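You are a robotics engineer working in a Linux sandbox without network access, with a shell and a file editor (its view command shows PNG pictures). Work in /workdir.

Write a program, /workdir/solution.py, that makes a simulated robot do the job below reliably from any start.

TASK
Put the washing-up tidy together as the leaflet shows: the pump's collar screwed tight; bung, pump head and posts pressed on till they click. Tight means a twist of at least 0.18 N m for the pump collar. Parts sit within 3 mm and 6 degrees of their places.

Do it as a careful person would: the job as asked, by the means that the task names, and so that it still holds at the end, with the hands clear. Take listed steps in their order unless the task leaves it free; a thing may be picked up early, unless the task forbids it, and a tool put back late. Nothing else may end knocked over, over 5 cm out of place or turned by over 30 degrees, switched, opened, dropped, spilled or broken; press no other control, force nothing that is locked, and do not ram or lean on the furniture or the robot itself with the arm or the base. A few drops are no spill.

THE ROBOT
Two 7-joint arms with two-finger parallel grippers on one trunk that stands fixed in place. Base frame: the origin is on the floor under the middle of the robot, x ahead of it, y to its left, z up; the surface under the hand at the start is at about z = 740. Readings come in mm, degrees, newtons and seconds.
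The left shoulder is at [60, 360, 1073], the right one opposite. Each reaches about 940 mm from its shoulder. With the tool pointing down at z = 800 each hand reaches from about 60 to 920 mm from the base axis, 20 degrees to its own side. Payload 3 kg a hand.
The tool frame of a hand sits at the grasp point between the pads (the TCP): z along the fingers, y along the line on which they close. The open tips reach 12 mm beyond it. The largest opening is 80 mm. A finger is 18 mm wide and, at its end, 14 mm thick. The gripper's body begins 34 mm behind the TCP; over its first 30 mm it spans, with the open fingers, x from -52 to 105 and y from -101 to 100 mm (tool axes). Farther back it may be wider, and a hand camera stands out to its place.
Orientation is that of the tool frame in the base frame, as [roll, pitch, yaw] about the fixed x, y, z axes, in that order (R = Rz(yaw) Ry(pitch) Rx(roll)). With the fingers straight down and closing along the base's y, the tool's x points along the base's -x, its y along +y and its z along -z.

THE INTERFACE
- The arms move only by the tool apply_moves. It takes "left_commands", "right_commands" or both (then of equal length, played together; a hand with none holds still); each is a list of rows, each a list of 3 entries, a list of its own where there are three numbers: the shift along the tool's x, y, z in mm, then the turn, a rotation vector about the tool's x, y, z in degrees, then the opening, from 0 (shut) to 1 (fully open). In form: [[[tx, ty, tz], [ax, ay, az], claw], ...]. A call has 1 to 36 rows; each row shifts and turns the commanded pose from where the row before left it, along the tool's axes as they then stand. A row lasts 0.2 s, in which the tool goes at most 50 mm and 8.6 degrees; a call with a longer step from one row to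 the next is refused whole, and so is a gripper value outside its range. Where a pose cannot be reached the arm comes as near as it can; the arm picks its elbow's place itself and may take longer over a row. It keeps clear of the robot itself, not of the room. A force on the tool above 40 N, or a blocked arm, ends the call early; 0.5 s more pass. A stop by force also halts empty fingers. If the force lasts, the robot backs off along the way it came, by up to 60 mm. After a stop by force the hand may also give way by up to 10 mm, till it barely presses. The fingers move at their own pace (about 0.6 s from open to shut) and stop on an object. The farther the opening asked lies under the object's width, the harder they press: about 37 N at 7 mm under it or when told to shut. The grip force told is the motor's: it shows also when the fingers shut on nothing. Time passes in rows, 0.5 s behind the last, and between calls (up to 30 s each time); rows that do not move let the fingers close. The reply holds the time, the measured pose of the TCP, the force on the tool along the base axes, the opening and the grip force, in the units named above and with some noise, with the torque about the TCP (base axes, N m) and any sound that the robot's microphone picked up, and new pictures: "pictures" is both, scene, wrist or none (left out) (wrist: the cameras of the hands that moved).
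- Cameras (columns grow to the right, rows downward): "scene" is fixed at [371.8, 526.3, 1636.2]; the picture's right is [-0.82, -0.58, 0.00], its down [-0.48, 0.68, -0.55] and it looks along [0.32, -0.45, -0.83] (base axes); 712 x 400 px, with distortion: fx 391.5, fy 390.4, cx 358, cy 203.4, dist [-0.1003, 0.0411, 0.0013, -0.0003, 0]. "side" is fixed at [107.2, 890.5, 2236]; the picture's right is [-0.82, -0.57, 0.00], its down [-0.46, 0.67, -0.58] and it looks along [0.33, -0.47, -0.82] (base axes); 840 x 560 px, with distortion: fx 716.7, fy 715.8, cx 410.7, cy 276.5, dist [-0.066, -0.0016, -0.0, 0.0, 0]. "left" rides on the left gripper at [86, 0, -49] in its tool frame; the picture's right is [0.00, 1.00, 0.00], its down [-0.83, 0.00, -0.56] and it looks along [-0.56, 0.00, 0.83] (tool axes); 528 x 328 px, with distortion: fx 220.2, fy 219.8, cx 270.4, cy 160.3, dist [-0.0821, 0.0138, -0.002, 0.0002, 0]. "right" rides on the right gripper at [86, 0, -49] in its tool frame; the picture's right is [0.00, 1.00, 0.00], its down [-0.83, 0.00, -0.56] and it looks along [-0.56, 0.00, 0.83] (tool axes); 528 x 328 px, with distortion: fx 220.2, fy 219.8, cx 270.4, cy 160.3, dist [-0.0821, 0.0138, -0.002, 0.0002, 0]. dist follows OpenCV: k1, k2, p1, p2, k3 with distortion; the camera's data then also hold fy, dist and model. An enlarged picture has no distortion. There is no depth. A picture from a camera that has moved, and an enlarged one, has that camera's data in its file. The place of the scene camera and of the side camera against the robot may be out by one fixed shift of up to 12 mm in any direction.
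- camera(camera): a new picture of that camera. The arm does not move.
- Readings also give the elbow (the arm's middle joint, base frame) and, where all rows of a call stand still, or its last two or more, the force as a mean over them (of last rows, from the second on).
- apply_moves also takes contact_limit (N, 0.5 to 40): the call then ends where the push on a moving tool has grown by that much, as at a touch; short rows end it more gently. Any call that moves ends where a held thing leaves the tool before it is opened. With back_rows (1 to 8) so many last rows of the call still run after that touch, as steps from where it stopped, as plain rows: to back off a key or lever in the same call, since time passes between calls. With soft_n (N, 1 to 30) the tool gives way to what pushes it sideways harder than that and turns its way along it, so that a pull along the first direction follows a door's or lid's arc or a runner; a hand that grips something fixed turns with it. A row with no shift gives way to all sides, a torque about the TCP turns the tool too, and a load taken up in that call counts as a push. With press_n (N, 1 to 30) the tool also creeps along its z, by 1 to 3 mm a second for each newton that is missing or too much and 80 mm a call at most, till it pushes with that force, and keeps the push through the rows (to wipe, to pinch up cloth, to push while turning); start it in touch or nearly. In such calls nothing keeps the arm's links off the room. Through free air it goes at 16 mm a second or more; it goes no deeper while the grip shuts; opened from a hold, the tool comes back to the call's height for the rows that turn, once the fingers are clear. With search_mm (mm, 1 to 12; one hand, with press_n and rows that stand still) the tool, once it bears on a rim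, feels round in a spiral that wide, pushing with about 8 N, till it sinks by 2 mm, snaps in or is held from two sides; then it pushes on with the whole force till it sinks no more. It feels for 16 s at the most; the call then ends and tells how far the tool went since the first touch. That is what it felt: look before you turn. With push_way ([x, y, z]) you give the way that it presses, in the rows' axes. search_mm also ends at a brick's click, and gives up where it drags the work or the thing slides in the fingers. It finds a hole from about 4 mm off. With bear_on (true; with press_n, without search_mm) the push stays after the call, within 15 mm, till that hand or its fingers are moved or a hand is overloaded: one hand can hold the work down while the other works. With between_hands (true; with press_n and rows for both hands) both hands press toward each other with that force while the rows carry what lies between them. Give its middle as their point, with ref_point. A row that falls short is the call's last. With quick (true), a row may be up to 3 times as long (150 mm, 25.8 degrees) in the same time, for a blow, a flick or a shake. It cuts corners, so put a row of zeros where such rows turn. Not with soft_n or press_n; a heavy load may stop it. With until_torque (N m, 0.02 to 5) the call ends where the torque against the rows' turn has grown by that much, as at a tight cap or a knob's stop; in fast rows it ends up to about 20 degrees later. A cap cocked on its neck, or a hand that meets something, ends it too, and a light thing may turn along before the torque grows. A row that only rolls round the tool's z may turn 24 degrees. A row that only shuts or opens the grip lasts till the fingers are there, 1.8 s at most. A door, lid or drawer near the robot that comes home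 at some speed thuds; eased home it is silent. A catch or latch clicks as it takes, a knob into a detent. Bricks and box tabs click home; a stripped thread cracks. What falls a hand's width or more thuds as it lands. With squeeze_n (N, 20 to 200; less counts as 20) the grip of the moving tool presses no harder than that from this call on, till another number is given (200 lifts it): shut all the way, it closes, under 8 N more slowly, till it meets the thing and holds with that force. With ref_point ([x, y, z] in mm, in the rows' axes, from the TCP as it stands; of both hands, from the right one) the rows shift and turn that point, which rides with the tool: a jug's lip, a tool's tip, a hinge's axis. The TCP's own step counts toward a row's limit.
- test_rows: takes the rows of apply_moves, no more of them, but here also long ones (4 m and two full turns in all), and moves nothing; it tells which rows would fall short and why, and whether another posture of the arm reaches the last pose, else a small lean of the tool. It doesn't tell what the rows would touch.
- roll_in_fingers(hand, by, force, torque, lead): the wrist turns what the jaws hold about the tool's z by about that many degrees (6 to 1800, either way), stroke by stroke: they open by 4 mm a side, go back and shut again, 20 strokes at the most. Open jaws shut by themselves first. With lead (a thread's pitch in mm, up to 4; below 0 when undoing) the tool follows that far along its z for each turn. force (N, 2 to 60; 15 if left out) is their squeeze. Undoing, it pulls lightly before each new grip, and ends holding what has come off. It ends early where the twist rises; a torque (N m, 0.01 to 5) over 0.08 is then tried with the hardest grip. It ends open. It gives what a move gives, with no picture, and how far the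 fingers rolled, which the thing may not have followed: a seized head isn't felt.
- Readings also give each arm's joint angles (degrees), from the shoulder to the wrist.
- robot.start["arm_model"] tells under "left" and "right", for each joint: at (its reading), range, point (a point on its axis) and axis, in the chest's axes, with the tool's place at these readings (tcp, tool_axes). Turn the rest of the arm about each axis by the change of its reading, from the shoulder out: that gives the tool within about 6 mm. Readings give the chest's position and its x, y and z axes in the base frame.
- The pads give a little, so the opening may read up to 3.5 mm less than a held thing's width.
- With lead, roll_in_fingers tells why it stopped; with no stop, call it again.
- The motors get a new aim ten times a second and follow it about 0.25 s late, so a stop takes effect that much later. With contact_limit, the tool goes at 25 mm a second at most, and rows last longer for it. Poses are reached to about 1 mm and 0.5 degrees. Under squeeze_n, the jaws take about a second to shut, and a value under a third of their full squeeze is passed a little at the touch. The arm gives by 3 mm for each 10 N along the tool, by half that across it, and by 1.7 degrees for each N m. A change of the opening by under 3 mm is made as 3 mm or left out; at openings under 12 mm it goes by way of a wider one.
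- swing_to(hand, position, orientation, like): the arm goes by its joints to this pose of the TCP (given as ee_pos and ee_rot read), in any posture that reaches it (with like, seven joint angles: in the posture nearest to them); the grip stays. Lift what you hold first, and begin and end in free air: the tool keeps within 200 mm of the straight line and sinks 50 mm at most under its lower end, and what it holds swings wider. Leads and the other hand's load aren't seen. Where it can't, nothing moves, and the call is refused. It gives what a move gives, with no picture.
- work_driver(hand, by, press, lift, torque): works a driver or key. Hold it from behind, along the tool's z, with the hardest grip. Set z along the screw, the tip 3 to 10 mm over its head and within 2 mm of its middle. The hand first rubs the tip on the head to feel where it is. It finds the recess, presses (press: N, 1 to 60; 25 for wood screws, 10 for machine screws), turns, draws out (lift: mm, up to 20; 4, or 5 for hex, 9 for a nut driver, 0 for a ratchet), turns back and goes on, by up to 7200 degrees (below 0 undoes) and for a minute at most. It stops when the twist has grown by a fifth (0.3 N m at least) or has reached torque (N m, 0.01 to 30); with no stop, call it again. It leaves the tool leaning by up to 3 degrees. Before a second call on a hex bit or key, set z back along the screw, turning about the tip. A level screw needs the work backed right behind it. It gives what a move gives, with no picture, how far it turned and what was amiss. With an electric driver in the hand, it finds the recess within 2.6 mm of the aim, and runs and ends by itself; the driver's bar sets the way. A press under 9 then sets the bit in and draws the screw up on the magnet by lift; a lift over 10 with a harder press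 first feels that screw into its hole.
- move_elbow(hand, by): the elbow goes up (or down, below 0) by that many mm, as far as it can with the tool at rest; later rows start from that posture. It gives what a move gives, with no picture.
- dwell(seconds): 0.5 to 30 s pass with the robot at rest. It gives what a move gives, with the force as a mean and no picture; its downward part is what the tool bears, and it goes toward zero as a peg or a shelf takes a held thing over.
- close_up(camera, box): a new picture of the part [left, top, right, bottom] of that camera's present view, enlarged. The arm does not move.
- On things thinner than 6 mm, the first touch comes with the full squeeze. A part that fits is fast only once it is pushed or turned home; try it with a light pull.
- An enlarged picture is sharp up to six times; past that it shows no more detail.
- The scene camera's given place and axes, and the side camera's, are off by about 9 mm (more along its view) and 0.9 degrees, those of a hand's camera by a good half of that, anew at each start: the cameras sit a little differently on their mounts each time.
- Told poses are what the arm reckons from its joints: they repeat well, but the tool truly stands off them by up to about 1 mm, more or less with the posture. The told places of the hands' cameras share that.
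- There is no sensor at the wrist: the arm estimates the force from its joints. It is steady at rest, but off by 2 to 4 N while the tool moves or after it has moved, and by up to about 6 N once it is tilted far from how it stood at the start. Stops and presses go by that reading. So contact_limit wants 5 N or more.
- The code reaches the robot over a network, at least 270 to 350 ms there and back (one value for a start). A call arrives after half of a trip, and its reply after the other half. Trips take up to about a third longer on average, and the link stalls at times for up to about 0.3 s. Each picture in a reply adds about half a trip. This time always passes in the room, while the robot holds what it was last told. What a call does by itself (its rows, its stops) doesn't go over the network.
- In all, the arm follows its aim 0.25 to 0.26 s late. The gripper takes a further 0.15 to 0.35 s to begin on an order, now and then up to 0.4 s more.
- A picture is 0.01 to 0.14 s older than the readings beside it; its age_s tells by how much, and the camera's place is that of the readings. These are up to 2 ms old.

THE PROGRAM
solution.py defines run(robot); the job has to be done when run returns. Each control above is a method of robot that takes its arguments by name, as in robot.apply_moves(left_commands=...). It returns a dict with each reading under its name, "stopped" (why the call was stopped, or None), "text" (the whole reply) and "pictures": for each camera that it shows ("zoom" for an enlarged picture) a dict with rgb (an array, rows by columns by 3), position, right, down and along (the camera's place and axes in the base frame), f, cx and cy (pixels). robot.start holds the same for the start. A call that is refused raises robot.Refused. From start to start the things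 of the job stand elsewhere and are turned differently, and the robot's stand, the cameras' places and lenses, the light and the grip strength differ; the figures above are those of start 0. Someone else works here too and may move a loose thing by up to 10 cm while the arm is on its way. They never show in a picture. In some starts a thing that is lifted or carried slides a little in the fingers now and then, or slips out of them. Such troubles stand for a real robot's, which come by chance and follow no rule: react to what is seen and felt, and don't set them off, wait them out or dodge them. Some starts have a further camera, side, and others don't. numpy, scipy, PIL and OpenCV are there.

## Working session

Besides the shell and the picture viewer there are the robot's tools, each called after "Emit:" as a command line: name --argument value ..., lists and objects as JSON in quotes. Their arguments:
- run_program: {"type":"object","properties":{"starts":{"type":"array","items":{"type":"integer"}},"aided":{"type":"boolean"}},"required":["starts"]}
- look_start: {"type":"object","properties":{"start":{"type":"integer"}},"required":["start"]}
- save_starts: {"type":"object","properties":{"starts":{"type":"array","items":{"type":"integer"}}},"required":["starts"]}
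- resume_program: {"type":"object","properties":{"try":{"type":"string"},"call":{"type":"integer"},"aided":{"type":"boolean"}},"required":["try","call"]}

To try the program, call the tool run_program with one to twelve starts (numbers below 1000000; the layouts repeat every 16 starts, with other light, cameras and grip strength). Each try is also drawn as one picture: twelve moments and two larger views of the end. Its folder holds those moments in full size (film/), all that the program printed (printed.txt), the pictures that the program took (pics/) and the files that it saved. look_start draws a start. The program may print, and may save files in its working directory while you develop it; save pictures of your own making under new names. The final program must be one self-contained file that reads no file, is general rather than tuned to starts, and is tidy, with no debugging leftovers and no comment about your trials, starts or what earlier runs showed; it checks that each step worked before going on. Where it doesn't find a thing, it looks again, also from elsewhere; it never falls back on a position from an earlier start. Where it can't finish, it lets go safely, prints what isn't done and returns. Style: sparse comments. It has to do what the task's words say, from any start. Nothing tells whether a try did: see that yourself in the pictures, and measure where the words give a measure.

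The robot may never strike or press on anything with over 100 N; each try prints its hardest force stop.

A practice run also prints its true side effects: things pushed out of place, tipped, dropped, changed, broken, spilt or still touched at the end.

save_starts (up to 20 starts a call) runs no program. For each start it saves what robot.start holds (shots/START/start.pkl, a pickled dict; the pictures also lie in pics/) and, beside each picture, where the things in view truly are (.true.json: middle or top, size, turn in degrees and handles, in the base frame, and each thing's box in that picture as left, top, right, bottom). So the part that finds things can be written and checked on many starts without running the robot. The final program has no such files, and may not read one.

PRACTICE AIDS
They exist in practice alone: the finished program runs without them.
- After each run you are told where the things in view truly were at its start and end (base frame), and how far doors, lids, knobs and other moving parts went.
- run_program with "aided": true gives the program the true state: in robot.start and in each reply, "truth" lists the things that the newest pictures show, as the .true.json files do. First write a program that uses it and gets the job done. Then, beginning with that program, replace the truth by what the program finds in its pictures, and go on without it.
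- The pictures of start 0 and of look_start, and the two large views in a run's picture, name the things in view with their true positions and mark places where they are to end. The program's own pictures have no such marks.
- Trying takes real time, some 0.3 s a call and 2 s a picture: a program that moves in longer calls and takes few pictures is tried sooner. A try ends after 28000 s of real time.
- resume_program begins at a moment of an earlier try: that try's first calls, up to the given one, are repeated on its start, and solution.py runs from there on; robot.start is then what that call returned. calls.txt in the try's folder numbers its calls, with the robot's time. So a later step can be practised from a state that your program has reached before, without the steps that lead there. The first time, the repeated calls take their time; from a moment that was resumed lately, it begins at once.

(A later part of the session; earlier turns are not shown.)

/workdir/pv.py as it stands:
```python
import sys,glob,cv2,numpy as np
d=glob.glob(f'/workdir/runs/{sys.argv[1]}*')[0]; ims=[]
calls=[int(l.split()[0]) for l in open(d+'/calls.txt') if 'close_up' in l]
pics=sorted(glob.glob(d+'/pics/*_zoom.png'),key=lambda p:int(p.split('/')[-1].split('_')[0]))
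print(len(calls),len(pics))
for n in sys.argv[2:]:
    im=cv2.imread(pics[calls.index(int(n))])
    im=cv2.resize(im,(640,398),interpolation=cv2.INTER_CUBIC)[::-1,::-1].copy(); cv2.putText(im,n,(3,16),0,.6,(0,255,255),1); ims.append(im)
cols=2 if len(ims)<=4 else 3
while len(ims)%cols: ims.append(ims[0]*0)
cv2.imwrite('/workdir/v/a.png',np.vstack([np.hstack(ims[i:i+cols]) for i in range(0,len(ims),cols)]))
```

```bash
cd /workdir && sed -n 781,1058p solution.py
```

```text
# ---------------------------------------------------------------- finding things without a guess

def learn_wood(views):
    """Sets a camera's table tone to the commonest woody one on the table's plane."""
    grid, tones = np.mgrid[380:860:6, -480:480:6, TABLE:TABLE + 1].reshape(3, -1).T, []
    for view in views:
        uv = view.project(grid)
        u, v = uv[view.inside(uv)].astype(int).T
        tones.append(tone(view.image[v, u]))
    tones = np.vstack(tones)
    wood = np.array([0.28, 0.44])
    for width in (2, 1.5, 1, 1, 1, 1):
        near = (np.abs(tones[:, :2] - wood) < width * np.array([0.05, 0.08])).all(1)
        wood = np.median(tones[near, :2], axis=0)
    views[0].lens.wood = np.float32([*wood, np.median(tones[near, 2])])


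def overlap(offset):
    """The part of an array's axis that is left when it is shifted back by an offset."""
    return slice(offset, None) if offset >= 0 else slice(offset)


class Scan:
    """The evidence of several views, gathered in level layers over a patch of the table."""
    CELL, LAYER = 3.0, 10.0

    def __init__(self, views, low, high, clutter=()):
        self.views, self.low = views, np.array(low, float)
        self.size = ((np.array(high) - low) / self.CELL).astype(int)
        self.evidence = functools.lru_cache(5)(lambda cue: [view.evidence(cue, clutter) for view in views])
        self.layers = {}

    def layer(self, cue, level):
        if (cue, level) not in self.layers:
            self.layers[cue, level] = self.gather(cue, level)
        return self.layers[cue, level]

    def gather(self, cue, level):
        total = 0
        for view, evidence in zip(self.views, self.evidence(cue)):
            lens = np.array([[view.f, 0, view.centre[0]], [0, view.f, view.centre[1]], [0, 0, 1]])
            plane = (inv(view.camera) @ shift(*self.low, TABLE + level * self.LAYER))[:3, [1, 0, 3]]
            total += cv2.warpPerspective(np.float32(evidence), lens @ plane * [self.CELL, self.CELL, 1],
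                                         self.size[::-1], flags=cv2.INTER_LINEAR | cv2.WARP_INVERSE_MAP)
        return total if cue == "seen" else total / np.maximum(self.layer("seen", level), 1.3)

    @staticmethod
    @functools.lru_cache(None)
    def template(kind, rest):
        """Sample points of a resting thing: on its edges, with their tangents, and in and around its body."""
        T, rng = kind.rests[rest], np.random.default_rng(0)
        eyes = apply(inv(T), [(0, 0, 900), (-400, 0, 700), (200, 350, 700), (200, -350, 700)])
        points, tangents = map(np.vstack, zip(*[kind.shape.edges(eye, 2.0) for eye in eyes]))
        some = rng.choice(len(points), 110)
        skin = kind.shape.skin(max(2, kind.shape.reach // 20))
        skin = skin[~kind.shape.hides(eyes[0], skin, 4)]
        around = skin[rng.choice(len(skin), 3000)] + unit(rng.normal(size=(3000, 3)) * [1, 1, 0]) @ T[:3, :3] * 11
        around = around[kind.shape.distance(around) > 6][:40]
        return (apply(T, points[some]), tangents[some] @ T[:3, :3].T,
                apply(T, skin[rng.choice(len(skin), 40)]), apply(T, around))

    def score(self, kind, rest, yaw):
        points, tangents, body, around = self.template(kind, rest)
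        twice, upright = 2 * (np.arctan2(tangents[:, 1], tangents[:, 0]) + np.radians(yaw)), abs(tangents[:, 2]) > 0.8
        total = np.zeros(self.size, np.float32)
        for cue, at, weights in (("cos", points, np.cos(twice) * ~upright), ("sin", points, np.sin(twice) * ~upright),
                                 ("upright", points, upright * 1.0),
                                 (kind.colour, body, np.full(len(body), kind.vivid)),
                                 (kind.colour, around, np.full(len(around), -kind.vivid))):
            cells = apply(turn("z", yaw), at + 3 * UP) / [self.CELL, self.CELL, self.LAYER]
            for (i, j, level), weight in zip(np.round(cells).astype(int).tolist(), weights):
                if abs(weight) > 0.15:
                    patch = total[overlap(-i), overlap(-j)]
                    cv2.scaleAdd(self.layer(cue, level)[overlap(i), overlap(j)], weight / len(at), patch, patch)
        return total

    def guesses(self, kind, rests):
        """Likely poses of a kind of thing, the best first."""
        found, kept = [], []
        for rest in rests:
            for yaw in kind.yaws(rest):
                score = self.score(kind, rest, yaw)
                peaks = np.argwhere(score == cv2.dilate(score, np.ones((7, 7))))
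                found += [(score[i, j], rest, yaw, self.places([i, j]))
                          for i, j in peaks[np.argsort(-score[tuple(peaks.T)])[:40]]]
        for _, rest, yaw, place in sorted(found, key=lambda guess: -guess[0]):
            if not any(rest == r and abs(wrap(yaw - y)) < 35 and np.linalg.norm(place - p) < 0.25 * kind.shape.reach
                       for r, y, p in kept):
                kept.append((rest, yaw, place))
                yield shift(*place, TABLE + 3) @ turn("z", yaw) @ kind.rests[rest]

    def places(self, cells):
        return self.low + self.CELL * np.array(cells)

    def table(self):
        """The lines that bound the table, as rows of an outward normal and an offset."""
        wood = cv2.morphologyEx(np.uint8(self.layer("wood", 0) > 0.35), cv2.MORPH_OPEN, np.ones((9, 9)))
        return ConvexHull(self.places(np.argwhere(wood))).equations

    def leaflet(self):
        """The leaflet faces the robot: a band of paper with bare table before it and at both its ends."""
        paper, wood = (np.pad(self.layer(cue, 0), 85) for cue in ("white", "wood"))
        ends = cv2.blur(wood, (12, 8))
        bare = np.roll(cv2.blur(wood, (136, 6)), 4, 0) + 0.4 * sum(np.roll(ends, (-4, s), (0, 1)) for s in (78, -78))
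        score = (np.roll(cv2.blur(paper, (136, 12)), -7, 0) * bare)[85:-85, 85:-85]
        return shift(*self.places(np.unravel_index(score.argmax(), score.shape)) + [96, 0], TABLE) @ turn("z", -90)


def showing(views, shape, T, most=5):
    """The views that show most of a thing."""
    points = apply(T, shape.corners)[::1 + len(shape.corners) // 40]
    shown = []
    for view in views:
        uv = view.project(points)
        u, v = uv[view.inside(uv)].astype(int).T
        size = view.f / np.linalg.norm(points.mean(0) - view.camera[:3, 3])
        shown.append(view.unscreened[v, u].sum() / len(points) * size ** 0.5)
    return [views[i] for i in np.argsort(shown)[::-1][:most] if shown[i] > 0.25 * max(shown)]


def likeness(views, kind, T, others, riders=()):
    """The shares of a thing's edges, with those of what rides on it, and of its colour that the views bear out."""
    whole = kind.shape.carrying(riders)
    matches = np.array([view.match(whole, T, others, 2 * (len(views) > 1)) for view in views]).reshape(-1, 2)
    others = [*others, *((shape, T @ local) for shape, local in riders)]
    skin, tints = apply(T, kind.shape.skin(max(2, kind.shape.reach // 8))), []
    for view in views:
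        uv = view.project(skin)
        shown = np.flatnonzero(view.inside(uv))
        u, v = np.round(uv[shown[~view.hidden(skin[shown], others)]]).astype(int).T
        tints.extend(tinted(tone(view.image[v, u]) - view.lens.wood, kind.colour))
    return matches[:, 0] @ matches[:, 1] / (matches[:, 1].sum() + 5), sum(tints) / (len(tints) + 5)


class Thing:
    """A thing on the table, or one that is fitted and so moves with the base."""

    def __init__(self, kind, T):
        self.kind, self.local, self.base = kind, T, None
        self.fallen = self.confirmed = False

    @property
    def pose(self):
        return self.local if self.base is None else self.base.pose @ self.local

    @pose.setter
    def pose(self, T):
        self.local = T if self.base is None else inv(self.base.pose) @ T

    def attach(self, base):
        T, self.base = self.pose, base
        self.pose = T

    @property
    def middle(self):
        return apply(self.pose, self.kind.shape.middle)


class Bench:
    """What is known to be on the table."""

    def __init__(self):
        self.things, self.sides = [], None

    @property
    def level(self):
        """The table's height; until the table has been surveyed, one that is over any part."""
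        return TABLE + 175 * (self.sides is None)

    def named(self, *names):
        return [thing for thing in self.things if thing.kind.name in names]

    def solids(self, but=None):
        return [(thing.kind.shape, thing.pose) for thing in self.things
                if but is None or but not in (thing, thing.base)]

    def riders(self, base):
        return [(thing.kind.shape, thing.local) for thing in self.things if base and thing.base is base]

    def holders(self, kind):
        return [tray.pose @ T for tray in self.named(*HOLDERS) for T in HOLDERS[tray.kind.name].get(kind.name, [])]

    def clutter(self):
        """The leaflet and the rims and fixtures of the trays, whose edges can be taken for a part's."""
        return [apply(thing.pose, hull) for thing in self.named("leaflet", "pump tray", "rail tray", "base")
                for hull in thing.kind.shape.hulls[thing.kind.name != "leaflet":]]

    def cloud(self, but=None):
        points = [apply(T, shape.skin(10 if shape is LEAFLET else 4)) for shape, T in self.solids(but)]
        points += [apply(leaflet.pose, WALL.skin(20)) for leaflet in self.named("leaflet")]
        points = np.vstack(points + [np.zeros((0, 3))])
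        return points[points[:, 2] > TABLE + 3]

    def ground(self, points, inset=0.0, but=None):
        """The height of the table, a tray's floor or the base's floor under the points."""
        height = np.full(np.shape(points)[:-1], self.level)
        for thing in self.named("pump tray", "rail tray", "base"):
            half = thing.kind.shape.solids[0].half
            within = (np.abs(apply(inv(thing.pose), points)[..., :2]) < half[:2] - inset).all(-1)
            height = np.where(within & (thing is not but), np.maximum(height, TABLE + 2 * half[2]), height)
        return height

    def margin(self, points):
        """How far points lie inside the table's edges."""
        return -(points[..., :2] @ self.sides[:, :2].T + self.sides[:, 2]).max(-1)

    def vacant(self, kind, T, but):
        """Whether a thing could be there: on the table, not on the leaflet, and not where another part stands."""
        skin, middle = apply(T, kind.shape.skin(max(4, kind.shape.reach // 8))), apply(T, kind.shape.middle)
        if self.sides is not None and self.margin(middle) < 5:
            return False
        for thing in self.things:
            if thing.kind.name == "leaflet":
                x, y, _ = apply(inv(thing.pose), middle)
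                if y > 98 or (abs(x) < 215 and y > -115):
                    return False
            elif (thing is not but and thing.kind not in TRAYS and kind not in TRAYS
                  and np.linalg.norm(thing.middle - middle) < thing.kind.shape.reach + kind.shape.reach):
                # A like thing nearby lends its edges to a guess before or behind it.
                near = 20 if thing.kind is kind else 2
                if (thing.kind.shape.distance(apply(inv(thing.pose), skin)) < near).mean() > 0.45:
                    return False
        return True

    def refit(self, views, kind, T, reach, but=None, settle=0):
        """Fits a thing about a guess; returns the pose and the shares of edges and colour that are borne out.

        With settle, its height is unknown at first, a lying thing may lean by that many degrees, and it is then
        put on what lies under it."""
        others, riders, upright = self.solids(but), self.riders(but), abs(T[2, 2]) > 0.9
        shape, slab = kind.shape.carrying(riders), kind in TRAYS or kind.name == "base"
        rise, lean = (2 if slab and len(views) == 1 else 0.3, 0.2) if kind.at_rest(T) else (2, 6)
        if settle:
            rise, lean = 7, lean if slab or (upright and kind.name != "bar" and len(views) > 1) else settle
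        yaw = 0.1 if kind.fold == ROUND and upright else min(20, 60 * reach / kind.shape.reach)
        start, doubt = T, [reach, reach, rise, lean, lean, yaw]
        T = fit(views, shape, start, doubt, others)
        if shape in (CUP, COLLAR) and len(views) == 1 and but and but.base is None and views[0].faces(shape, T):
            T = views[0].likelier(shape, T, fit(views, shape, upended(shape, start), doubt, others), others)
        corners = apply(T, kind.shape.corners)
        above = (corners[:, 2] - (TABLE if slab else self.ground(corners, 4))).min()
        holding = [H for H in self.holders(kind) if gap(H, T)[0] < 12 and T[2, 2] > 0.98]
        above = T[2, 3] - holding[0][2, 3] if holding else above
        if settle and (above < 2.5 or slab or holding):
            T = shift(z=-above) @ T
            sliding = np.array([2, 2, 0.01, 0.01, 0.01, 2])
            T = polish(views, shape, T, shift(*apply(T, shape.middle)), T, sliding, others)
        shares = likeness(views, kind, T, others, riders)
        if slab:
            T = flat(T)
        elif kind.fold == ROUND and not upright:
            T = T @ turn("z", heading(T[:3, :3].T @ np.cross(UP, T[:3, 2])))
        return T, *shares

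    def search(self, scan, kind, rests, but=None):
        """The worth and the pose of the guess that the scan's views bear out best; the pose may be None."""
        def tried(T, reach, lean):
            T, edges, colour = self.refit(showing(scan.views, kind.shape, T), kind, T, reach, but, settle=lean)
            return (edges + 0.5 * min(colour, 0.6)) * (colour > 0.25 and self.vacant(kind, T, but)), edges, T

        def possible(T):
            return self.vacant(kind, T, but) and showing(scan.views, kind.shape, T)

        slab = kind in TRAYS or kind.name == "base"
        guesses = (T if slab else shift(z=self.ground(apply(T, kind.shape.middle)) - TABLE - 3) @ T
                   for T in scan.guesses(kind, rests))
        guesses = itertools.chain(self.holders(kind) if 0 in rests else [], guesses)
        found = [tried(T, 10, 5) for T in itertools.islice(filter(possible, guesses), kind.guesses * len(rests))]
        if kind.shape is DIVIDER and any(rests):
            lodged = [base.pose @ T for base in self.named("base") for T in LODGED]
            found += [tried(T, 10, 10) for T in lodged if possible(T)]
        for reach, lean in [(10, 20)] * any(rests) + [(6, 5)]:
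            found += [tried(T, reach, lean) for _, _, T in sorted(found, key=lambda one: -one[0])[:3]]
        least = 0.3 if kind in TRAYS or self.sides is None else 0.48
        return max([(worth, T) for worth, edges, T in found if worth and edges > least],
                   key=lambda one: one[0], default=(0, None))
```

```bash
cd /workdir && sed -n 1255,1485p solution.py; cat lib.py; cat r.sh
```

```text
# ---------------------------------------------------------------- planning

STANDOFF = 70
Move = collections.namedtuple("Move", "cost arm width take put")


def clearance(shape, T, cloud, far=30.0):
    near = cloud[((cloud - apply(T, shape.middle)) ** 2).sum(1) < (shape.reach + far) ** 2]
    near = apply(inv(T), near)
    near = near[((near > shape.corners.min(0) - far) & (near < shape.corners.max(0) + far)).all(1)]
    return min(far, shape.distance(near).min()) if len(near) else far


def lowest(shape, T):
    return (T[..., 2, :3] @ shape.corners.T).min(-1) + T[..., 2, 3]


def opening_for(width):
    return min(80, round(width + 14))


class Planner:
    def __init__(self, bench, arms):
        self.bench, self.arms, self.banned, self.known = bench, arms, [], {}

    def route(self, arm, goal):
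        """Coordinates that lead up, over and down, no higher than need be."""
        a, b = arm.coordinates(), arm.coordinates(goal)
        cloud = self.bench.cloud(arm.load)

        def clear(c):
            T = arm.placed(c)
            bodies = arm.bodies(T, max(arm.opening, arm.width))
            bodies += [(arm.load.kind.shape, T @ arm.held)] if arm.load else []
            floor = self.bench.ground(c[:3])
            return all(lowest(*body) > floor + 15 and clearance(*body, cloud) > 17 for body in bodies)

        way = np.linspace(a, b, 2 + int(np.linalg.norm((b - a) * [1, 1, 0.5, 3, 3, 2]) / 22))
        for c in way:
            while not clear(c):
                c[2] += 10
                if c[2] > 1350:
                    raise Trouble("there is no clear way for the hand")
        # The route is a string drawn taut over these heights.
        heights = maximum_filter1d(way[:, 2] - np.linspace(a[2], b[2], len(way)), 3) + np.linspace(a[2], b[2], len(way))
        route, k = [a, np.r_[a[:2], heights[0], a[3:]]], 0
        while k < len(way) - 1:
            slopes = (heights[k + 1:] - heights[k]) / np.arange(1, len(way) - k)
            k += 1 + np.flatnonzero(slopes > slopes.max() - 0.3)[-1]
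            route.append(np.r_[way[k, :2], heights[k], way[k, 3:]])
        return route + [b]

    def crowding(self, arm, T, opening, cloud):
        """A cost for how near the hand comes to things at a grip and on its ways in and out."""
        ways = [T @ shift(z=-d) for d in (0, 10, 25, 45, STANDOFF)]
        ways += [shift(z=d) @ P for P, rises in ((T, (15, 45, 90)), (ways[-1], (40, 100))) for d in rises]
        least, limits = np.full(3, 30.0), np.array([0.8, 3.5, 8]) * (0.6 if arm.load else 1)
        for P in ways:
            least = np.minimum(least, [clearance(*body, cloud) for body in arm.bodies(P, opening)])
            if (least < limits).any():
                return np.inf
        return (np.maximum(([5, 18, 28] - least) / [2.5, 6, 8], 0) ** 2).sum()

    def strains(self, arm, tools, opening):
        strains = np.full(tools.shape[:-2], np.inf)
        above = (tools[..., 2, 2] < -0.4) & (lowest(PALM, tools) > self.bench.level + 3.5)
        if above.any():
            T = tools[above]
            clear = lowest(fingers(opening), T) > self.bench.ground(T[:, :3, 3]) + 0.9
            strains[above] = np.where(clear & (arm.posture(T)[0][:, 2] > self.bench.level + 95), arm.strain(T), np.inf)
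        for banned, T in self.banned:
            if banned is arm:
                strains[np.abs(tools - T)[..., :3, :].max(-2) @ [1, 1, 1, 0.004] < 0.15] = np.inf
        return strains

    def best(self, arm, tools, opening, cloud, limit=np.inf):
        """The cheapest of some tool poses and its cost, if that is under the limit."""
        strains, found = self.strains(arm, tools, opening), None
        known = self.known.setdefault((arm, arm.load, opening, cloud.sum()), {})
        for k in np.argsort(strains):
            if strains[k] >= limit:
                break
            key = tools[k].round(2).tobytes()
            if key not in known:
                known[key] = self.crowding(arm, tools[k], opening, cloud)
            cost = strains[k] + known[key]
            if cost < limit:
                limit, found = cost, tools[k]
        return (limit, found) if found is not None else (np.inf, None)

    def handiest(self, tools, opening, cloud):
        """The cost, the pose and the arm for the cheapest of some tool poses."""
        return min(((*self.best(arm, tools, opening, cloud), arm) for arm in self.arms), key=lambda one: one[0])

    def move(self, thing, start, goals, limit=np.inf):
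        """The cheapest way to take a thing at the start pose and put it at one of the goals, or None."""
        kind, options, found = thing.kind, [], None
        rest = self.bench.cloud(thing)
        cloud = np.vstack([rest, apply(start, kind.shape.skin(4))])
        for arm, (grip, width, cost) in itertools.product(self.arms, kind.grips):
            takes, opening = start @ kind.twins @ grip, opening_for(width)
            first = cost + self.strains(arm, takes, opening).min()
            if first < limit:
                puts = (np.array(goals)[:, None] @ kind.twins @ grip).reshape(-1, 4, 4)
                options.append((first, self.strains(arm, puts, opening).min(), cost, arm, width, takes, puts))
        for first, second, cost, arm, width, takes, puts in sorted(options, key=lambda option: option[0] + option[1]):
            if first + second >= limit:
                break
            more, take = self.best(arm, takes, opening_for(width), cloud, limit - second - cost)
            if take is not None and clearance(fingers(round(width)), take, rest) > 0:
                most, put = self.best(arm, puts, opening_for(width), rest, limit - more - cost)
                if put is not None:
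                    limit = cost + more + most
                    found = Move(limit, arm, width, take, put @ inv(take) @ start)
        return found

    def room(self, but, above=0):
        """A function for the distance from table points to the nearest thing that stands higher than above."""
        cloud = self.bench.cloud(but)
        points = np.vstack([cloud[cloud[:, 2] > TABLE + above, :2], [[0, 0]]])
        tree = cKDTree(np.unique(np.round(points / 5), axis=0) * 5)
        return lambda places: np.minimum(tree.query(places[..., :2], distance_upper_bound=200)[0], 200)

    def spots(self, thing, count=4):
        """Free places on the table, well apart, the roomiest first."""
        grid = np.mgrid[450:780:15, -330:400:15].reshape(2, -1).T.astype(float)
        room, tall = np.minimum(self.room(thing)(grid), self.bench.margin(grid)), self.room(thing, 40)(grid)
        cost = (np.maximum([(thing.kind.shape.reach + 80 - room) / 20, (170 - tall) / 40], 0) ** 2).sum(0)
        cost += (((grid - [560, 0]) / [120, 300]) ** 2).sum(1) + 100 * (room < thing.kind.shape.reach + 10)
        found = []
        for place in grid[np.argsort(cost)[:np.count_nonzero(cost < 100)]]:
            if len(found) < count and all(np.linalg.norm(place - other) > 130 for other in found):
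                found.append(place)
        return found

    def laid(self, thing, rests=None):
        """Poses in which a thing could be set down on the table."""
        return [shift(*spot, TABLE) @ turn("z", yaw) @ rest for spot in self.spots(thing)
                for rest in (thing.kind.laid if rests is None else rests)
                for yaw in range(0, 360 if abs(rest[2, 2]) < 0.99 else max(30, 360 // thing.kind.fold), 30)]

    def promise(self, thing, poses, ends, cloud):
        """For each pose, a bound on the cost of moving the thing between there and one of the ends."""
        kind, bounds = thing.kind, np.full(len(poses), np.inf)
        for arm, (grip, width, cost) in itertools.product(self.arms, kind.grips):
            tools, opening = kind.twins @ grip, opening_for(width)
            at_ends = (np.array(ends)[:, None] @ tools).reshape(-1, 4, 4)
            if self.strains(arm, at_ends, opening).min() < np.inf:
                costs = cost + self.strains(arm, np.array(poses)[:, None] @ tools, opening).min(1)
                gain = np.subtract(bounds, costs, where=costs < np.inf, out=np.zeros(len(poses))).max()
                bounds = np.minimum(bounds, costs + self.best(arm, at_ends, opening, cloud, gain)[0])
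        return bounds

    def fitting(self, thing, goals):
        """The next move toward a goal, and whether it ends there; otherwise it sets the thing down to be taken anew."""
        direct, kind, rest = self.move(thing, thing.pose, goals), thing.kind, self.bench.cloud(thing)
        poses = self.laid(thing)
        poses += [T for T in self.laid(thing, kind.tipped) if T[2, 2] > thing.pose[2, 2] + 0.3]
        if (direct and direct.cost < 16) or not poses:
            return direct, True
        limit, found = direct.cost - 4 if direct else np.inf, None
        firsts = self.promise(thing, poses, [thing.pose], np.vstack([rest, apply(thing.pose, kind.shape.skin(4))]))
        for _ in range(3):
            seconds = self.promise(thing, poses, goals, rest)
            for tried, k in enumerate(np.argsort(firsts / 2 + seconds)[:60]):
                if firsts[k] / 2 + seconds[k] >= limit or (found and tried > 8):
                    break
                second = self.move(thing, poses[k], goals, limit)
                first = second and self.move(thing, thing.pose, [poses[k]], 2 * (limit - second.cost))
                if first:
                    limit, found = first.cost / 2 + second.cost, first
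            goals = [T for T, cost in zip(poses, seconds) if cost < np.inf]
            if found or direct or not goals or firsts.min() == np.inf:
                break
        return (found, False) if found else (direct, True)

    def shove(self, thing):
        """The arm, the tool pose and the shift with which shut fingers push or drag a thing into the most room."""
        skin, rest = apply(thing.pose, thing.kind.shape.skin(4)), self.bench.cloud(thing)
        floor, some = self.bench.ground(thing.middle), skin[::1 + len(skin) // 150]
        rest = rest[(rest[:, 2] > floor + 1.5) & (np.linalg.norm(rest - thing.middle, axis=1) < 500)]
        low, tall = self.room(thing, floor + 1.5 - TABLE), self.room(thing, 35)
        top = skin[np.linalg.norm((skin - thing.middle)[:, :2], axis=1) < 12, 2].max(initial=floor + 3)
        hands = np.array([turn("z", yaw) @ turn("y", pitch) @ DOWN
                          for yaw in range(0, 360, 30) for pitch in (0, 22, -22, 44, -44)])
        hands[:, 2, 3] = -lowest(fingers(0), hands)

        def worth(way):
            gaps = [low(some + f * way).min() for f in np.linspace(0, 1, 11)]
            end = thing.middle + way
            if min(gaps) < min(gaps[0] - 1.5, 12) or self.bench.margin(end) < 90:
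                return -np.inf
            return min(gaps[-1], 35) + min(tall(end), 170) / 3 - np.linalg.norm(end[:2] - [560, 0]) / 12

        ways = [turn("z", yaw)[:3, 0] * length for yaw in range(0, 360, 20) for length in (30, 70, 110)]
        for way in sorted((way for way in ways if worth(way) > -np.inf), key=worth, reverse=True)[:16]:
            along, across = (skin - thing.middle) @ unit(way), (skin - thing.middle) @ np.cross(UP, unit(way))
            behind = thing.middle + (along[abs(across) < 17].min() - 21) * unit(way)
            tip = max(floor + 1.6, skin[abs(across) < 8, 2].max() - 5)
            swept = np.vstack([skin] + [rest - f * way for f in np.linspace(0, 1.1, 9)])
            for start, drag in ((shift(*behind[:2], tip), False), (shift(*thing.middle[:2], top + 3), True)):
                _, T, arm = self.handiest(start @ turn("z", heading(way)) @ hands, 0, swept)
                if T is not None and arm.strain(shift(*way) @ T) < np.inf:
                    return arm, T, way if drag else way + 8 * unit(way), drag
        return None

    def base_places(self, base):
        """Poses of the base from which both hands can work at ease, the best first, with their costs."""
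        poses = np.array([base.pose] + [shift(x, y, TABLE) @ turn("z", yaw) for x in range(490, 680, 20)
                                        for y in range(-120, 170, 20) for yaw in range(0, 360, 15)])

        def spots(*points):
            return (poses[:, None] @ np.array([[*p, 0, 1] for p in points])[..., None])[..., :3, 0]

        outline = spots(*itertools.product(np.linspace(-132, 132, 9), (-60, 0, 60)))
        room = np.minimum(self.room(base)(outline), self.bench.margin(outline)).min(1)
        low, tall = (self.room(base, z)(spots((WELL, ROW), (0, ROW), (RING, ROW))).min(1) for z in (10, 45))
        excess = [(75 - room) / 22, (160 - low) / 15, (190 - tall) / 35, (430 - outline[..., 0].min(1)) / 25]
        for arm, points in zip(self.arms, ([(WELL, ROW), (0, ROW)], [BOSS, (-BOSS[0], BOSS[1]), (RING, ROW)])):
            excess += list((np.linalg.norm((spots(*points) - arm.shoulder)[..., :2], axis=-1).T - 620) / 55)
        costs = (np.maximum(excess, 0) ** 2).sum(0) + 1000 * (room < 14)
        # A slanted hand cannot work from the cup's end when that end faces the robot.
        costs[1:] += 1.5 + (poses[1:, 0, 0] < -0.6)
        return [(costs[k], poses[k], k == 0) for k in np.argsort(costs)]

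    def viewpoints(self, arm, target, distance, slant, yaws=range(0, 360, 20)):
        """Tool poses from which the camera looks at a target, at a slant from straight down."""
        return np.array([shift(*target) @ turn("z", yaw) @ turn("y", -slant) @ DOWN @ shift(z=-distance) @ ACROSS
                         @ inv(MOUNT) for yaw in yaws])


import glob,pickle,json,time,os
os.environ['OMP_NUM_THREADS']='1'
exec(compile(''.join(open(f).read() for f in sorted(glob.glob('/workdir/src/[a-z]_*.py'))),'/workdir/v/all.py','exec'))
open('/workdir/v/all.py','w').write(''.join(open(f).read() for f in sorted(glob.glob('/workdir/src/[a-z]_*.py'))))
np.set_printoptions(suppress=True,precision=2,linewidth=200)
SH={'tidy base':BASE,'square soap flask':FLASK,'pump tube':TUBE,'sponge divider':DIVIDER,'brush holder':CUP,'bamboo bar':BAR,'pump collar':COLLAR,'pump head':HEAD,'drain bung':BUNG,'rail post':POST,'pump insert':PUMP_TRAY,'rail insert':RAIL_TRAY,'tidy leaflet':LEAFLET}
def overlay(v,items,sc=1,col=(255,0,255),name='',others=()):
    im=cv2.resize(v.rgb[:,:,::-1],None,fx=sc,fy=sc,interpolation=cv2.INTER_CUBIC)
    for sh,T in items:
        _,uv,_=v.outline(sh,T,others,1500)
        for u in np.round((uv+.5)*sc-.5).astype(int): im[u[1]:u[1]+1+(sc>1.6),u[0]:u[0]+1+(sc>1.6)]=col
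    im=im[::-1,::-1].copy(); cv2.putText(im,name,(3,14),0,.5,(0,255,255),1)
    return im
def sheet(ims,cols,f='/workdir/v/a.png'):
    ims=list(ims)
    while len(ims)%cols: ims.append(ims[0]*0)
    cv2.imwrite(f,np.vstack([np.hstack(ims[i:i+cols]) for i in range(0,len(ims),cols)]))
def load(run):
    S=pickle.load(open(f'/workdir/runs/{run}/shots.pkl','rb')); L={h:Lens() for h in('left','right')}; V={}; tr={}
    for k,p in S.items():
        if 'dist' in p: continue
        V[k]=View(p,L[p['hand']],[(fingers(round(p['ws'][p['hand']])-1),p['tool'])] if 'ws' in p else [])
        for t in p.get('truth') or []: tr[(t['name'],tuple(np.round(np.array(t['centre'])/20)))]=t
    return V,L,[t for t in tr.values() if t['name'] in SH]
def truepose(t,tilt=None):
    sh=SH[t['name']]; T=turn('z',t['yaw']); mid=sh.middle.copy()
    if t['name']=='pump head': mid=np.array([0,-13,14])
    if t['name']=='tidy leaflet': mid=np.array([0,0,133])
    if tilt is not None: T=T@tilt
    return shift(*(np.array(t['centre'])-T[:3,:3]@mid))@T
NM={'tidy base':'base','square soap flask':'flask','pump tube':'tube','sponge divider':'divider','brush holder':'cup','bamboo bar':'bar','pump collar':'collar','pump head':'head','drain bung':'bung','rail post':'post','pump insert':'pump tray','rail insert':'rail tray','tidy leaflet':'leaflet'}
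def views(run):
    out={}; f=open(glob.glob(f'/workdir/runs/{run}*')[0]+'/views.pkl','rb'); L={h:Lens() for h in('left','right')}
    while True:
        try: d=pickle.load(f)
        except EOFError: break
        d['pic']['rgb']=cv2.imdecode(d['jpg'],1); v=View(d['pic'],L[d['hand']],[(fingers(round(d['width'])),d['at'])]); v.d=d; v.n=len(out)+1; out[v.n]=v
        L[d['hand']].offset=d['offset']
        if d['wood'] is not None: L[d['hand']].wood=d['wood']
    return out,L
MN={v:k for k,v in NM.items()}
#!/bin/bash
ulimit -v 1800000
export OMP_NUM_THREADS=1 OPENBLAS_NUM_THREADS=1
exec timeout 500 python3 -u "$@"
```

```bash
cd /workdir && cat debug.py | head -120; cat drop3.py; sed -n 1059,1254p solution.py
```

```text
# ---- development hooks
import pickle, time, traceback
np.set_printoptions(suppress=True, precision=1, linewidth=220)
LOG = open("log.txt", "w", buffering=1)
NM={'tidy base':'base','square soap flask':'flask','pump tube':'tube','sponge divider':'divider','brush holder':'cup','bamboo bar':'bar','pump collar':'collar','pump head':'head','drain bung':'bung','rail post':'post','pump insert':'pump tray','rail insert':'rail tray','tidy leaflet':'leaflet'}
D = dict(n=0, depth=0, truth=[], clock=0, views=0, job=None)
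def log(*a): print("%4d %4.0f %s" % (D["n"], D["clock"], "  " * D["depth"]) + " ".join(str(x) for x in a), file=LOG)
def show(x):
    if isinstance(x, np.ndarray) and x.shape == (4, 4): return "<%.1f %.1f %.1f t%.1f y%.1f>" % (*x[:3, 3], min(angle(x[:3, 2], UP), angle(x[:3, 2], -UP)), heading(x[:, 0]))
    if isinstance(x, Thing): return x.kind.name + show(x.pose)
    if isinstance(x, (Arm, Kind, Seat)): return x.name
    if isinstance(x, Move): return "Move(%.1f %s w%.0f %s -> %s)" % (x.cost, x.arm.name, x.width, show(x.take), show(x.put))
    if isinstance(x, View): return "v%d" % x.n
    if isinstance(x, (float, np.floating)): return "%.2f" % x
    if isinstance(x, (tuple, list)): return "(" + " ".join(show(y) for y in x[:4]) + ")"
    if isinstance(x, np.ndarray): return str(x) if x.size < 7 else "arr"
    return str(x) if isinstance(x, (int, str, bool, np.bool_, type(None))) else "."
def err(kind, T):
    m = apply(T, kind.shape.middle); c = [np.array(t["centre"]) - m for t in D["truth"] if NM.get(t["name"]) == kind.name]
    ts = [t for t in D["truth"] if NM.get(t["name"]) == kind.name]
    if not c: return ""
    k = int(np.argmin(np.linalg.norm(c, axis=1)))
    return "truth-est %s tilt %s dyaw %.1f" % (c[k], ts[k]["tilt"], wrap(ts[k]["yaw"] - heading(T[:, 0]), 360 / kind.fold))
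class Spy:
    def __init__(s, robot): s.r, s.start, s.Refused = robot, robot.start, robot.Refused
    def __getattr__(s, name):
        def call(**kw):
            r = getattr(s.r, name)(**kw); D["n"] += 1; D["clock"] = r.get("clock", D["clock"])
            if r.get("truth"): D["truth"] = r["truth"]
            h = "left" if "left_commands" in kw or kw.get("hand") == "left" else "right"
            if name == "swing_to": log("swing", D.get("j" + h), r[h + "_joint angles"])
            if "left_elbow" in r:
                for a in ("left", "right"): D["j" + a] = r[a + "_joint angles"]
            if name == "test_rows":
                if "every row" not in r["text"]: log("test_rows", r["text"][:300].replace("\n", " "))
            elif name == "apply_moves" and D.get("screw") and r[h + "_gripper_force"] > 5: log("twist", r[h + "_wrist_torque"][2], r[h + "_ee_rot"][2], r[h + "_force"])
            elif name != "close_up" and (r.get("stopped") or r.get("heard") or "contact_limit" in kw or name != "apply_moves"):
                log("~", name[:5], kw.get("contact_limit", ""), np.array(r[h + "_ee_pos"]), "F", r[h + "_force"], "T", r[h + "_wrist_torque"][2], "w", r[h + "_grip_width"], r.get("heard") or "", r.get("fingers rolled") or "", (r.get("stopped") or "")[:70])
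            return r
        return call
def trace(cls, name, after=None, enter=True):
    f = getattr(cls, name)
    def g(self, *a, **k):
        t0 = time.process_time()
        if name in ("screw", "height"): D["screw"] = name == "screw"
        if enter: log(name, *[show(x) for x in a])
        D["depth"] += 1
        try: r = f(self, *a, **k)
        finally: D["depth"] -= 1
        dt = time.process_time() - t0
        if r is not None or after or not enter: log(name, "=", show(r), after(self, r, *a) if after else "", "[%.0fs]" % dt if dt > 2 else "")
        return r
    setattr(cls, name, g)
def draw(view, items, tag):
    im = cv2.resize(view.rgb[:, :, ::-1], None, fx=1.5, fy=1.5, interpolation=cv2.INTER_CUBIC)
    for sh, T in items:
        _, uv, _ = view.outline(sh, T, [i for i in items if i[1] is not T], 700)
        for u in np.round((uv + .5) * 1.5 - .5).astype(int): im[u[1], u[0]] = (255, 0, 255)
    im = im[::-1, ::-1].copy(); cv2.putText(im, "v%d %s" % (view.n, tag), (3, 14), 0, .5, (0, 255, 255), 1)
    cv2.imwrite("v%03d.png" % view.n, im)
_vinit = View.__init__
def vinit(self, picture, lens, screens):
    _vinit(self, picture, lens, screens); D["views"] += 1; self.n = D["views"]; D["view"] = self
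    job = D["job"]; arm = [a for a in job.arms if a.lens is lens][0]
    pickle.dump(dict(jpg=cv2.imencode(".png", self.rgb)[1], pic={k: v for k, v in picture.items() if k != "rgb"}, hand=arm.name, offset=lens.offset, wood=lens.wood, at=arm.at, width=arm.width,
                     load=arm.load and arm.load.kind.name, held=arm.held, things=[(t.kind.name, t.pose) for t in job.bench.things], truth=D["truth"]), VIEWS); VIEWS.flush()
VIEWS = open("views.pkl", "wb")
View.__init__ = vinit
def after_sight(job, r, view, thing, *a): draw(view, job.bench.solids(), "sight " + thing.kind.name); return show(thing) + " " + err(thing.kind, thing.pose)
def after_inspect(job, r, arm, *a):
    draw(r, job.bench.solids(), "held")
    return "%s held %s m %.2f %s" % (show(arm.load), unstep(inv(D["held"]) @ arm.held), r.match(arm.load.kind.shape, arm.load.pose, job.bench.solids(arm.load))[0], err(arm.load.kind, arm.load.pose))
def after_height(job, r, index): thing = job.fitted[index]; draw(D["view"], job.bench.solids(), "height"); return show(thing) + " m %.2f " % D["view"].match(thing.kind.shape, thing.pose, job.bench.solids(thing))[0] + err(thing.kind, thing.pose)
def after_pick(job, r, thing, move): D["held"] = move.arm.held; return "w %.1f j %s" % (move.arm.width, np.round(move.arm.joints).astype(int))
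def after_survey(job, r):
    return "\n" + "\n".join("            " + show(t) for t in job.bench.things) + "\n            " + " ".join(str(a.lens.offset) for a in job.arms)
trace(Job, "sight", after_sight, False); trace(Job, "inspect", after_inspect, False); trace(Job, "height", after_height, False); trace(Job, "pick", after_pick); trace(Job, "survey", after_survey)
for n in "shove clear_round topple fell_in straighten fetch seek set_down insert press poke_home screw fit_part centre_base calibrate bring secure".split(): trace(Job, n)
trace(Job, "recalibrate", lambda job, r: " ".join(str(np.round(a.lens.offset, 2).tolist()) for a in job.arms) + err(job.base.kind, job.base.pose))
trace(Planner, "fitting", None, False); trace(Bench, "search", lambda b, r, scan, kind, *a: kind.name, False)
_refit = Bench.refit
def refit(self, views, kind, T, reach, but=None, *a, **k):
    r = _refit(self, views, kind, T, reach, but, *a, **k)
    if not k: log("refit", kind.name, "%.2f/%.2f" % r[1:], "moved", unstep(inv(T) @ r[0]))
    return r
Bench.refit = refit
_tinit = Trouble.__init__
def tinit(self, text): Exception.__init__(self, text); log("TROUBLE", text)
Trouble.__init__ = tinit
def run(robot):
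    D["job"] = job = Job(Spy(robot))
    try: job.run()
    except Exception: log(traceback.format_exc()); raise
    finally: log("cpu %.0f" % time.process_time())

DROPS = {5: (-7, 14), 6: (9, -24)}
_insert, _bring = Job.insert, Job.bring
def insert(self, arm, seat):
    k = [i for i, s in enumerate(LEAFLET_STEPS) if s is seat][0]
    D["drop"] = DROPS.pop(k, None)
    try: return _insert(self, arm, seat)
    finally: D["drop"] = None
def bring(self, arm, goals, rise):
    goal = _bring(self, arm, goals, rise)
    if D.get("drop"):
        dy, tilt = D["drop"]; D["drop"] = None
        arm.line(goal @ shift(0, dy, 66) @ turn("x", tilt) @ shift(z=-32) @ inv(arm.held), 10)
        arm.feel([0, 0, -14], 7, 1.5)
        arm.opening = min(80, arm.width + 16); rows = arm.rows([arm.aim] * 4)
        arm.read(self.robot.apply_moves(**rows, pictures="none"))
        log("DROPPED", arm.load.kind.name, show(arm.at))
        arm.stopped = "left the tool"; arm.check_load()
    return goal
Job.insert, Job.bring = insert, bring
# ---------------------------------------------------------------- moving an arm

class Trouble(Exception):
    """A step did not go as planned; the message says how."""


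def dot(a, b):
    return (a * b).sum(-1, keepdims=True)


class Arm:
    """Keeps the commanded pose (aim), the measured one (at) and what the hand holds."""

    def __init__(self, robot, name):
        self.robot, self.name, self.side = robot, name, 1 if name == "left" else -1
        self.shoulder = np.add(robot.start["chest position"], robot.start["arm_model"][name]["point"][0])
        self.lens, self.load, self.held, self.dropped, self.heard = Lens(), None, None, None, ""
        self.offers = 0
        self.read(robot.start)
        self.aim, self.opening = self.at, min(80, self.width)

    def read(self, reply):
        R = Rotation.from_euler("xyz", reply[f"{self.name}_ee_rot"], degrees=True).as_matrix()
        self.at, self.width = pose(R, reply[f"{self.name}_ee_pos"]), reply[f"{self.name}_grip_width"]
        self.twist, self.stopped = reply[f"{self.name}_wrist_torque"][2], reply.get("stopped") or ""
        self.heard += str(reply.get("heard") or "")
        self.joints = reply[f"{self.name}_joint angles"]

    @property
    def wound(self):
        """Whether the shoulder's joints have drifted against each other, toward their ends."""
        return abs(self.joints[0]) > 105 or abs(self.joints[2]) > 75

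    def unwind(self, T):
        """Swings the tool to a pose, with the joints near their middles."""
        orientation = Rotation.from_matrix(T[:3, :3]).as_euler("xyz", degrees=True)
        self.read(self.robot.swing_to(hand=self.name, position=T[:3, 3].tolist(),
                                      orientation=orientation.tolist(), like=[0, 15, 0, 100, 0, 65, 0]))
        self.aim = self.at
        self.check_load()

    def check_load(self):
        if self.load and ("left the tool" in self.stopped or self.width < self.load.kind.thinnest - 5):
            self.load.pose = self.at @ self.held
            self.dropped, self.load = self.load, None
            raise Trouble(f"the {self.dropped.kind.name} slipped out of the fingers")

    def posture(self, T):
        """For tool poses, with the elbow up: wrist, elbow, the wrist's bend, its swing aside, and the hand's roll."""
        z, flange = T[..., :3, 2], T[..., :3, 3] - 207 * T[..., :3, 2]
        wrist = flange - 88 * unit((flange - self.shoulder) * [1, 1, 0])
        for _ in range(4):
            stretch = np.linalg.norm(wrist - self.shoulder, axis=-1, keepdims=True)
            along, left = unit(wrist - self.shoulder), unit(np.cross(UP, wrist - self.shoulder))
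            cos = np.clip((326.6 ** 2 + stretch ** 2 - 392.8 ** 2) / (2 * 326.6 * stretch), -1, 1)
            elbow = self.shoulder + 326.6 * (cos * along + np.sqrt(1 - cos ** 2) * np.cross(along, left))
            forearm = 0.978 * unit(wrist - elbow) + 0.21 * np.cross(left, unit(wrist - elbow))
            square = forearm - dot(forearm, z) * z
            sense = np.where(dot(square, np.cross(z, left)) < 0, -1, 1)
            out = unit(square) * sense
            wrist = flange - 88 * out
        bend = sense * np.arccos(np.clip(dot(forearm, z), -1, 1))
        swing = np.arccos(np.clip(dot(np.cross(out, z), left), -1, 1))
        roll = self.side * np.arctan2(dot(np.cross(out, T[..., :3, 0]), z), -dot(out, T[..., :3, 0]))
        bend, swing, roll = np.degrees([bend, swing, roll])[..., 0]
        return wrist, elbow, bend, swing, wrap(roll + 45) - 45

    def strain(self, T):
        """A cost for holding the tool at these poses, infinite out of reach."""
        wrist, _, bend, swing, roll = self.posture(T)
        stretch = np.linalg.norm(wrist - self.shoulder, axis=-1)
        tilt = np.degrees(np.arccos(np.clip(-T[..., 2, 2], -1, 1)))
        excess = [(stretch - 660) / 18, (330 - stretch) / 30, (30 - bend) / 14, (swing - 45) / 18,
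                  (abs(roll + 45) - 70) / 35, tilt / 22, (-60 - self.side * T[..., 1, 3]) / 80]
        able = (stretch < 718) & (stretch > 240) & (bend > -20) & (bend < 150) & (abs(roll + 45) < 155) & (tilt < 65)
        return np.where(able, (np.maximum(excess, 0) ** 2).sum(0), np.inf)

    def bodies(self, T, opening):
        wrist, elbow = self.posture(T)[:2]
        return [(fingers(round(opening)), T), (PALM, T), (FOREARM, pose(aligning(UP, elbow - wrist), wrist))]

    def coordinates(self, T=None):
        """Place, tilt and a yaw that is unwrapped as the last joint goes, of a pose or of the present aim."""
        T, roll = (self.aim, self.joints[6]) if T is None else (T, self.posture(T)[4])
        tilt, near = aligning(-UP, T[:3, 2]), heading(T[:3, 3] - self.shoulder) + self.side * roll
        return np.r_[T[:3, 3], rotvec(tilt)[:2], near + wrap(heading(tilt.T @ -T[:3, 0]) - near)]

    @staticmethod
    def placed(c):
        return pose(rotation([c[3], c[4], 0]), c[:3]) @ turn("z", c[5]) @ DOWN

    def leg(self, a, b, pace):
        """Poses, one a row, that ease from coordinates a to b."""
        degrees = np.linalg.norm(b[3:5] - a[3:5]) + abs(b[5] - a[5])
        rows = max(np.linalg.norm(b[:3] - a[:3]) / pace, degrees / 7.5)
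        if rows < 0.002:
            return []
        speeds = np.r_[0.3, 0.65, np.ones(int(np.ceil(rows)) - 1), 0.65, 0.3] if rows > 0.3 else np.ones(1)
        return [self.placed(a + (b - a) * f) for f in np.cumsum(speeds) / speeds.sum()]

    def rows(self, poses):
        steps = [unstep(inv(a) @ b).tolist() for a, b in zip([self.aim, *poses], poses)]
        return {f"{self.name}_commands": [[d[:3], d[3:], self.opening / 80] for d in steps]}

    def play(self, poses, **options):
        """Runs the poses, one a row; returns whether all were run."""
        for first in range(0, len(poses), 36):
            some = poses[first:first + 36]
            self.read(self.robot.apply_moves(**self.rows(some), pictures="none", **options))
            if self.stopped:
                way = unit(some[-1][:3, 3] - self.aim[:3, 3])
                along = shift(*way * (way @ (self.at - self.aim)[:3, 3])) @ self.aim
                self.aim = along if "contact_limit" in options and gap(along, self.at)[0] < 5 else self.at
            else:
                self.aim = some[-1]
            self.check_load()
            if self.stopped:
                return False
        return True

    def able(self, route):
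        """Whether the robot says that it can follow a route of coordinates."""
        count = max(1, 34 // (len(route) - 1))
        poses = [self.placed(a + (b - a) * (k + 1) / count) for a, b in zip(route, route[1:]) for k in range(count)]
        return "every row is in reach" in self.robot.test_rows(**self.rows(poses[-36:]))["text"]

    def follow(self, route, pace=None):
        """Goes through free air along a route of coordinates."""
        pace = pace or (30 if self.load else 45)
        poses = [T for a, b in zip(route, route[1:]) for T in self.leg(a, b, pace)]
        for _ in range(2):
            if not self.play(poses):
                raise Trouble(f"the {self.name} arm was stopped: {self.stopped}")
            error = unstep(inv(self.aim) @ self.at)
            off = max(np.linalg.norm(error[:3]) / 3, np.linalg.norm(error[3:]) / 2)
            poses, self.aim = [self.aim] * 2, self.aim @ step(error * (1 if off > 1 else 0.3))
            if off <= 1:
                return
            if off > 4:
                break
        raise Trouble(f"the {self.name} arm fell short of its aim")

    def line(self, T, pace=None):
        a, b = self.coordinates(), self.coordinates(T)
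        b[5] = a[5] + wrap(b[5] - a[5])
        self.follow([a, b], pace)

    def trim(self, T):
        """Takes out what is left of the error between the tool and a pose close by."""
        for _ in range(4):
            distance, degrees = gap(self.at, T)
            if distance < 0.25 and degrees < 0.15:
                break
            self.play([self.aim @ inv(self.at) @ T])

    def feel(self, vector, force, pace=4.0):
        """Shifts the tool until it meets this force; returns whether it did."""
        count = int(np.ceil(np.linalg.norm(vector) / pace))
        return not self.play([shift(*np.multiply(vector, (k + 1) / count)) @ self.aim for k in range(count)],
                             contact_limit=force)

    def grip(self, opening):
        self.opening = min(80, opening)
        self.play([self.aim] * 2)

    def wrench(self, torque):
        """Shuts the fingers and turns them on, up to a torque; returns the most that they met."""
        def turned():
            """The mean of the torque reading and of what the arm's give tells."""
            self.play([self.aim @ turn("z", 1.5)] * 3)
            return (self.twist + rotvec(inv(self.at) @ self.aim)[2] / 1.7) / 2

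        free, most = turned(), 0
        self.grip(0)
        for _ in range(12):
            most = max(most, turned() - free)
            if most > torque:
                break
        return most

    def look(self, points, screens=()):
        """An enlarged picture of the hand's camera that holds the points."""
        q = apply(inv(self.at @ MOUNT @ step(self.lens.offset)), points)
        xy = np.clip(q[:, :2] / np.maximum(q[:, 2:], 1), -1.5, 1.5)
        r2 = dot(xy, xy)
        size = np.array([528, 328])
        uv = np.clip(size / 2 + 220 * xy * (1 - 0.08 * r2 + 0.014 * r2 * r2), 0, size)
        half = size / 2 * np.clip(((uv.max(0) - uv.min(0) + 20) / size).max(), 1 / 6, 1)
        middle = np.clip((uv.max(0) + uv.min(0)) / 2, half, size - half)
        return self.close_up([*middle - half, *middle + half], screens)

    def close_up(self, box, screens=()):
        picture = self.robot.close_up(camera=self.name, box=[float(v) for v in box])["pictures"]["zoom"]
        return View(picture, self.lens, [(fingers(round(self.width)), self.at), *screens])
```

```bash
cd /workdir && ./r.sh pv.py 050_start214 $(grep close_up runs/050_start214/calls.txt | awk '$1>150 && $1<235 {print $1}' | tail -12); grep close_up runs/050_start214/calls.txt | awk '$1>100 && $1<235' | tr '\n' ';'
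```

```text
97 97
102 189.5 s close_up;105 192.5 s close_up;108 197.1 s close_up;111 199.9 s close_up;114 204.6 s close_up;117 207.6 s close_up;122 217.1 s close_up;125 220.0 s close_up;128 223.9 s close_up;131 226.8 s close_up;134 232.0 s close_up;137 235.2 s close_up;142 253.2 s close_up;154 276.0 s close_up;159 285.1 s close_up;162 291.1 s close_up;174 313.2 s close_up;194 347.6 s close_up;201 359.7 s close_up;208 372.1 s close_up;215 385.8 s close_up;218 390.4 s close_up;221 396.3 s close_up;224 400.7 s close_up;227 405.9 s close_up;230 412.5 s close_up;233 417.6 s close_up;
```

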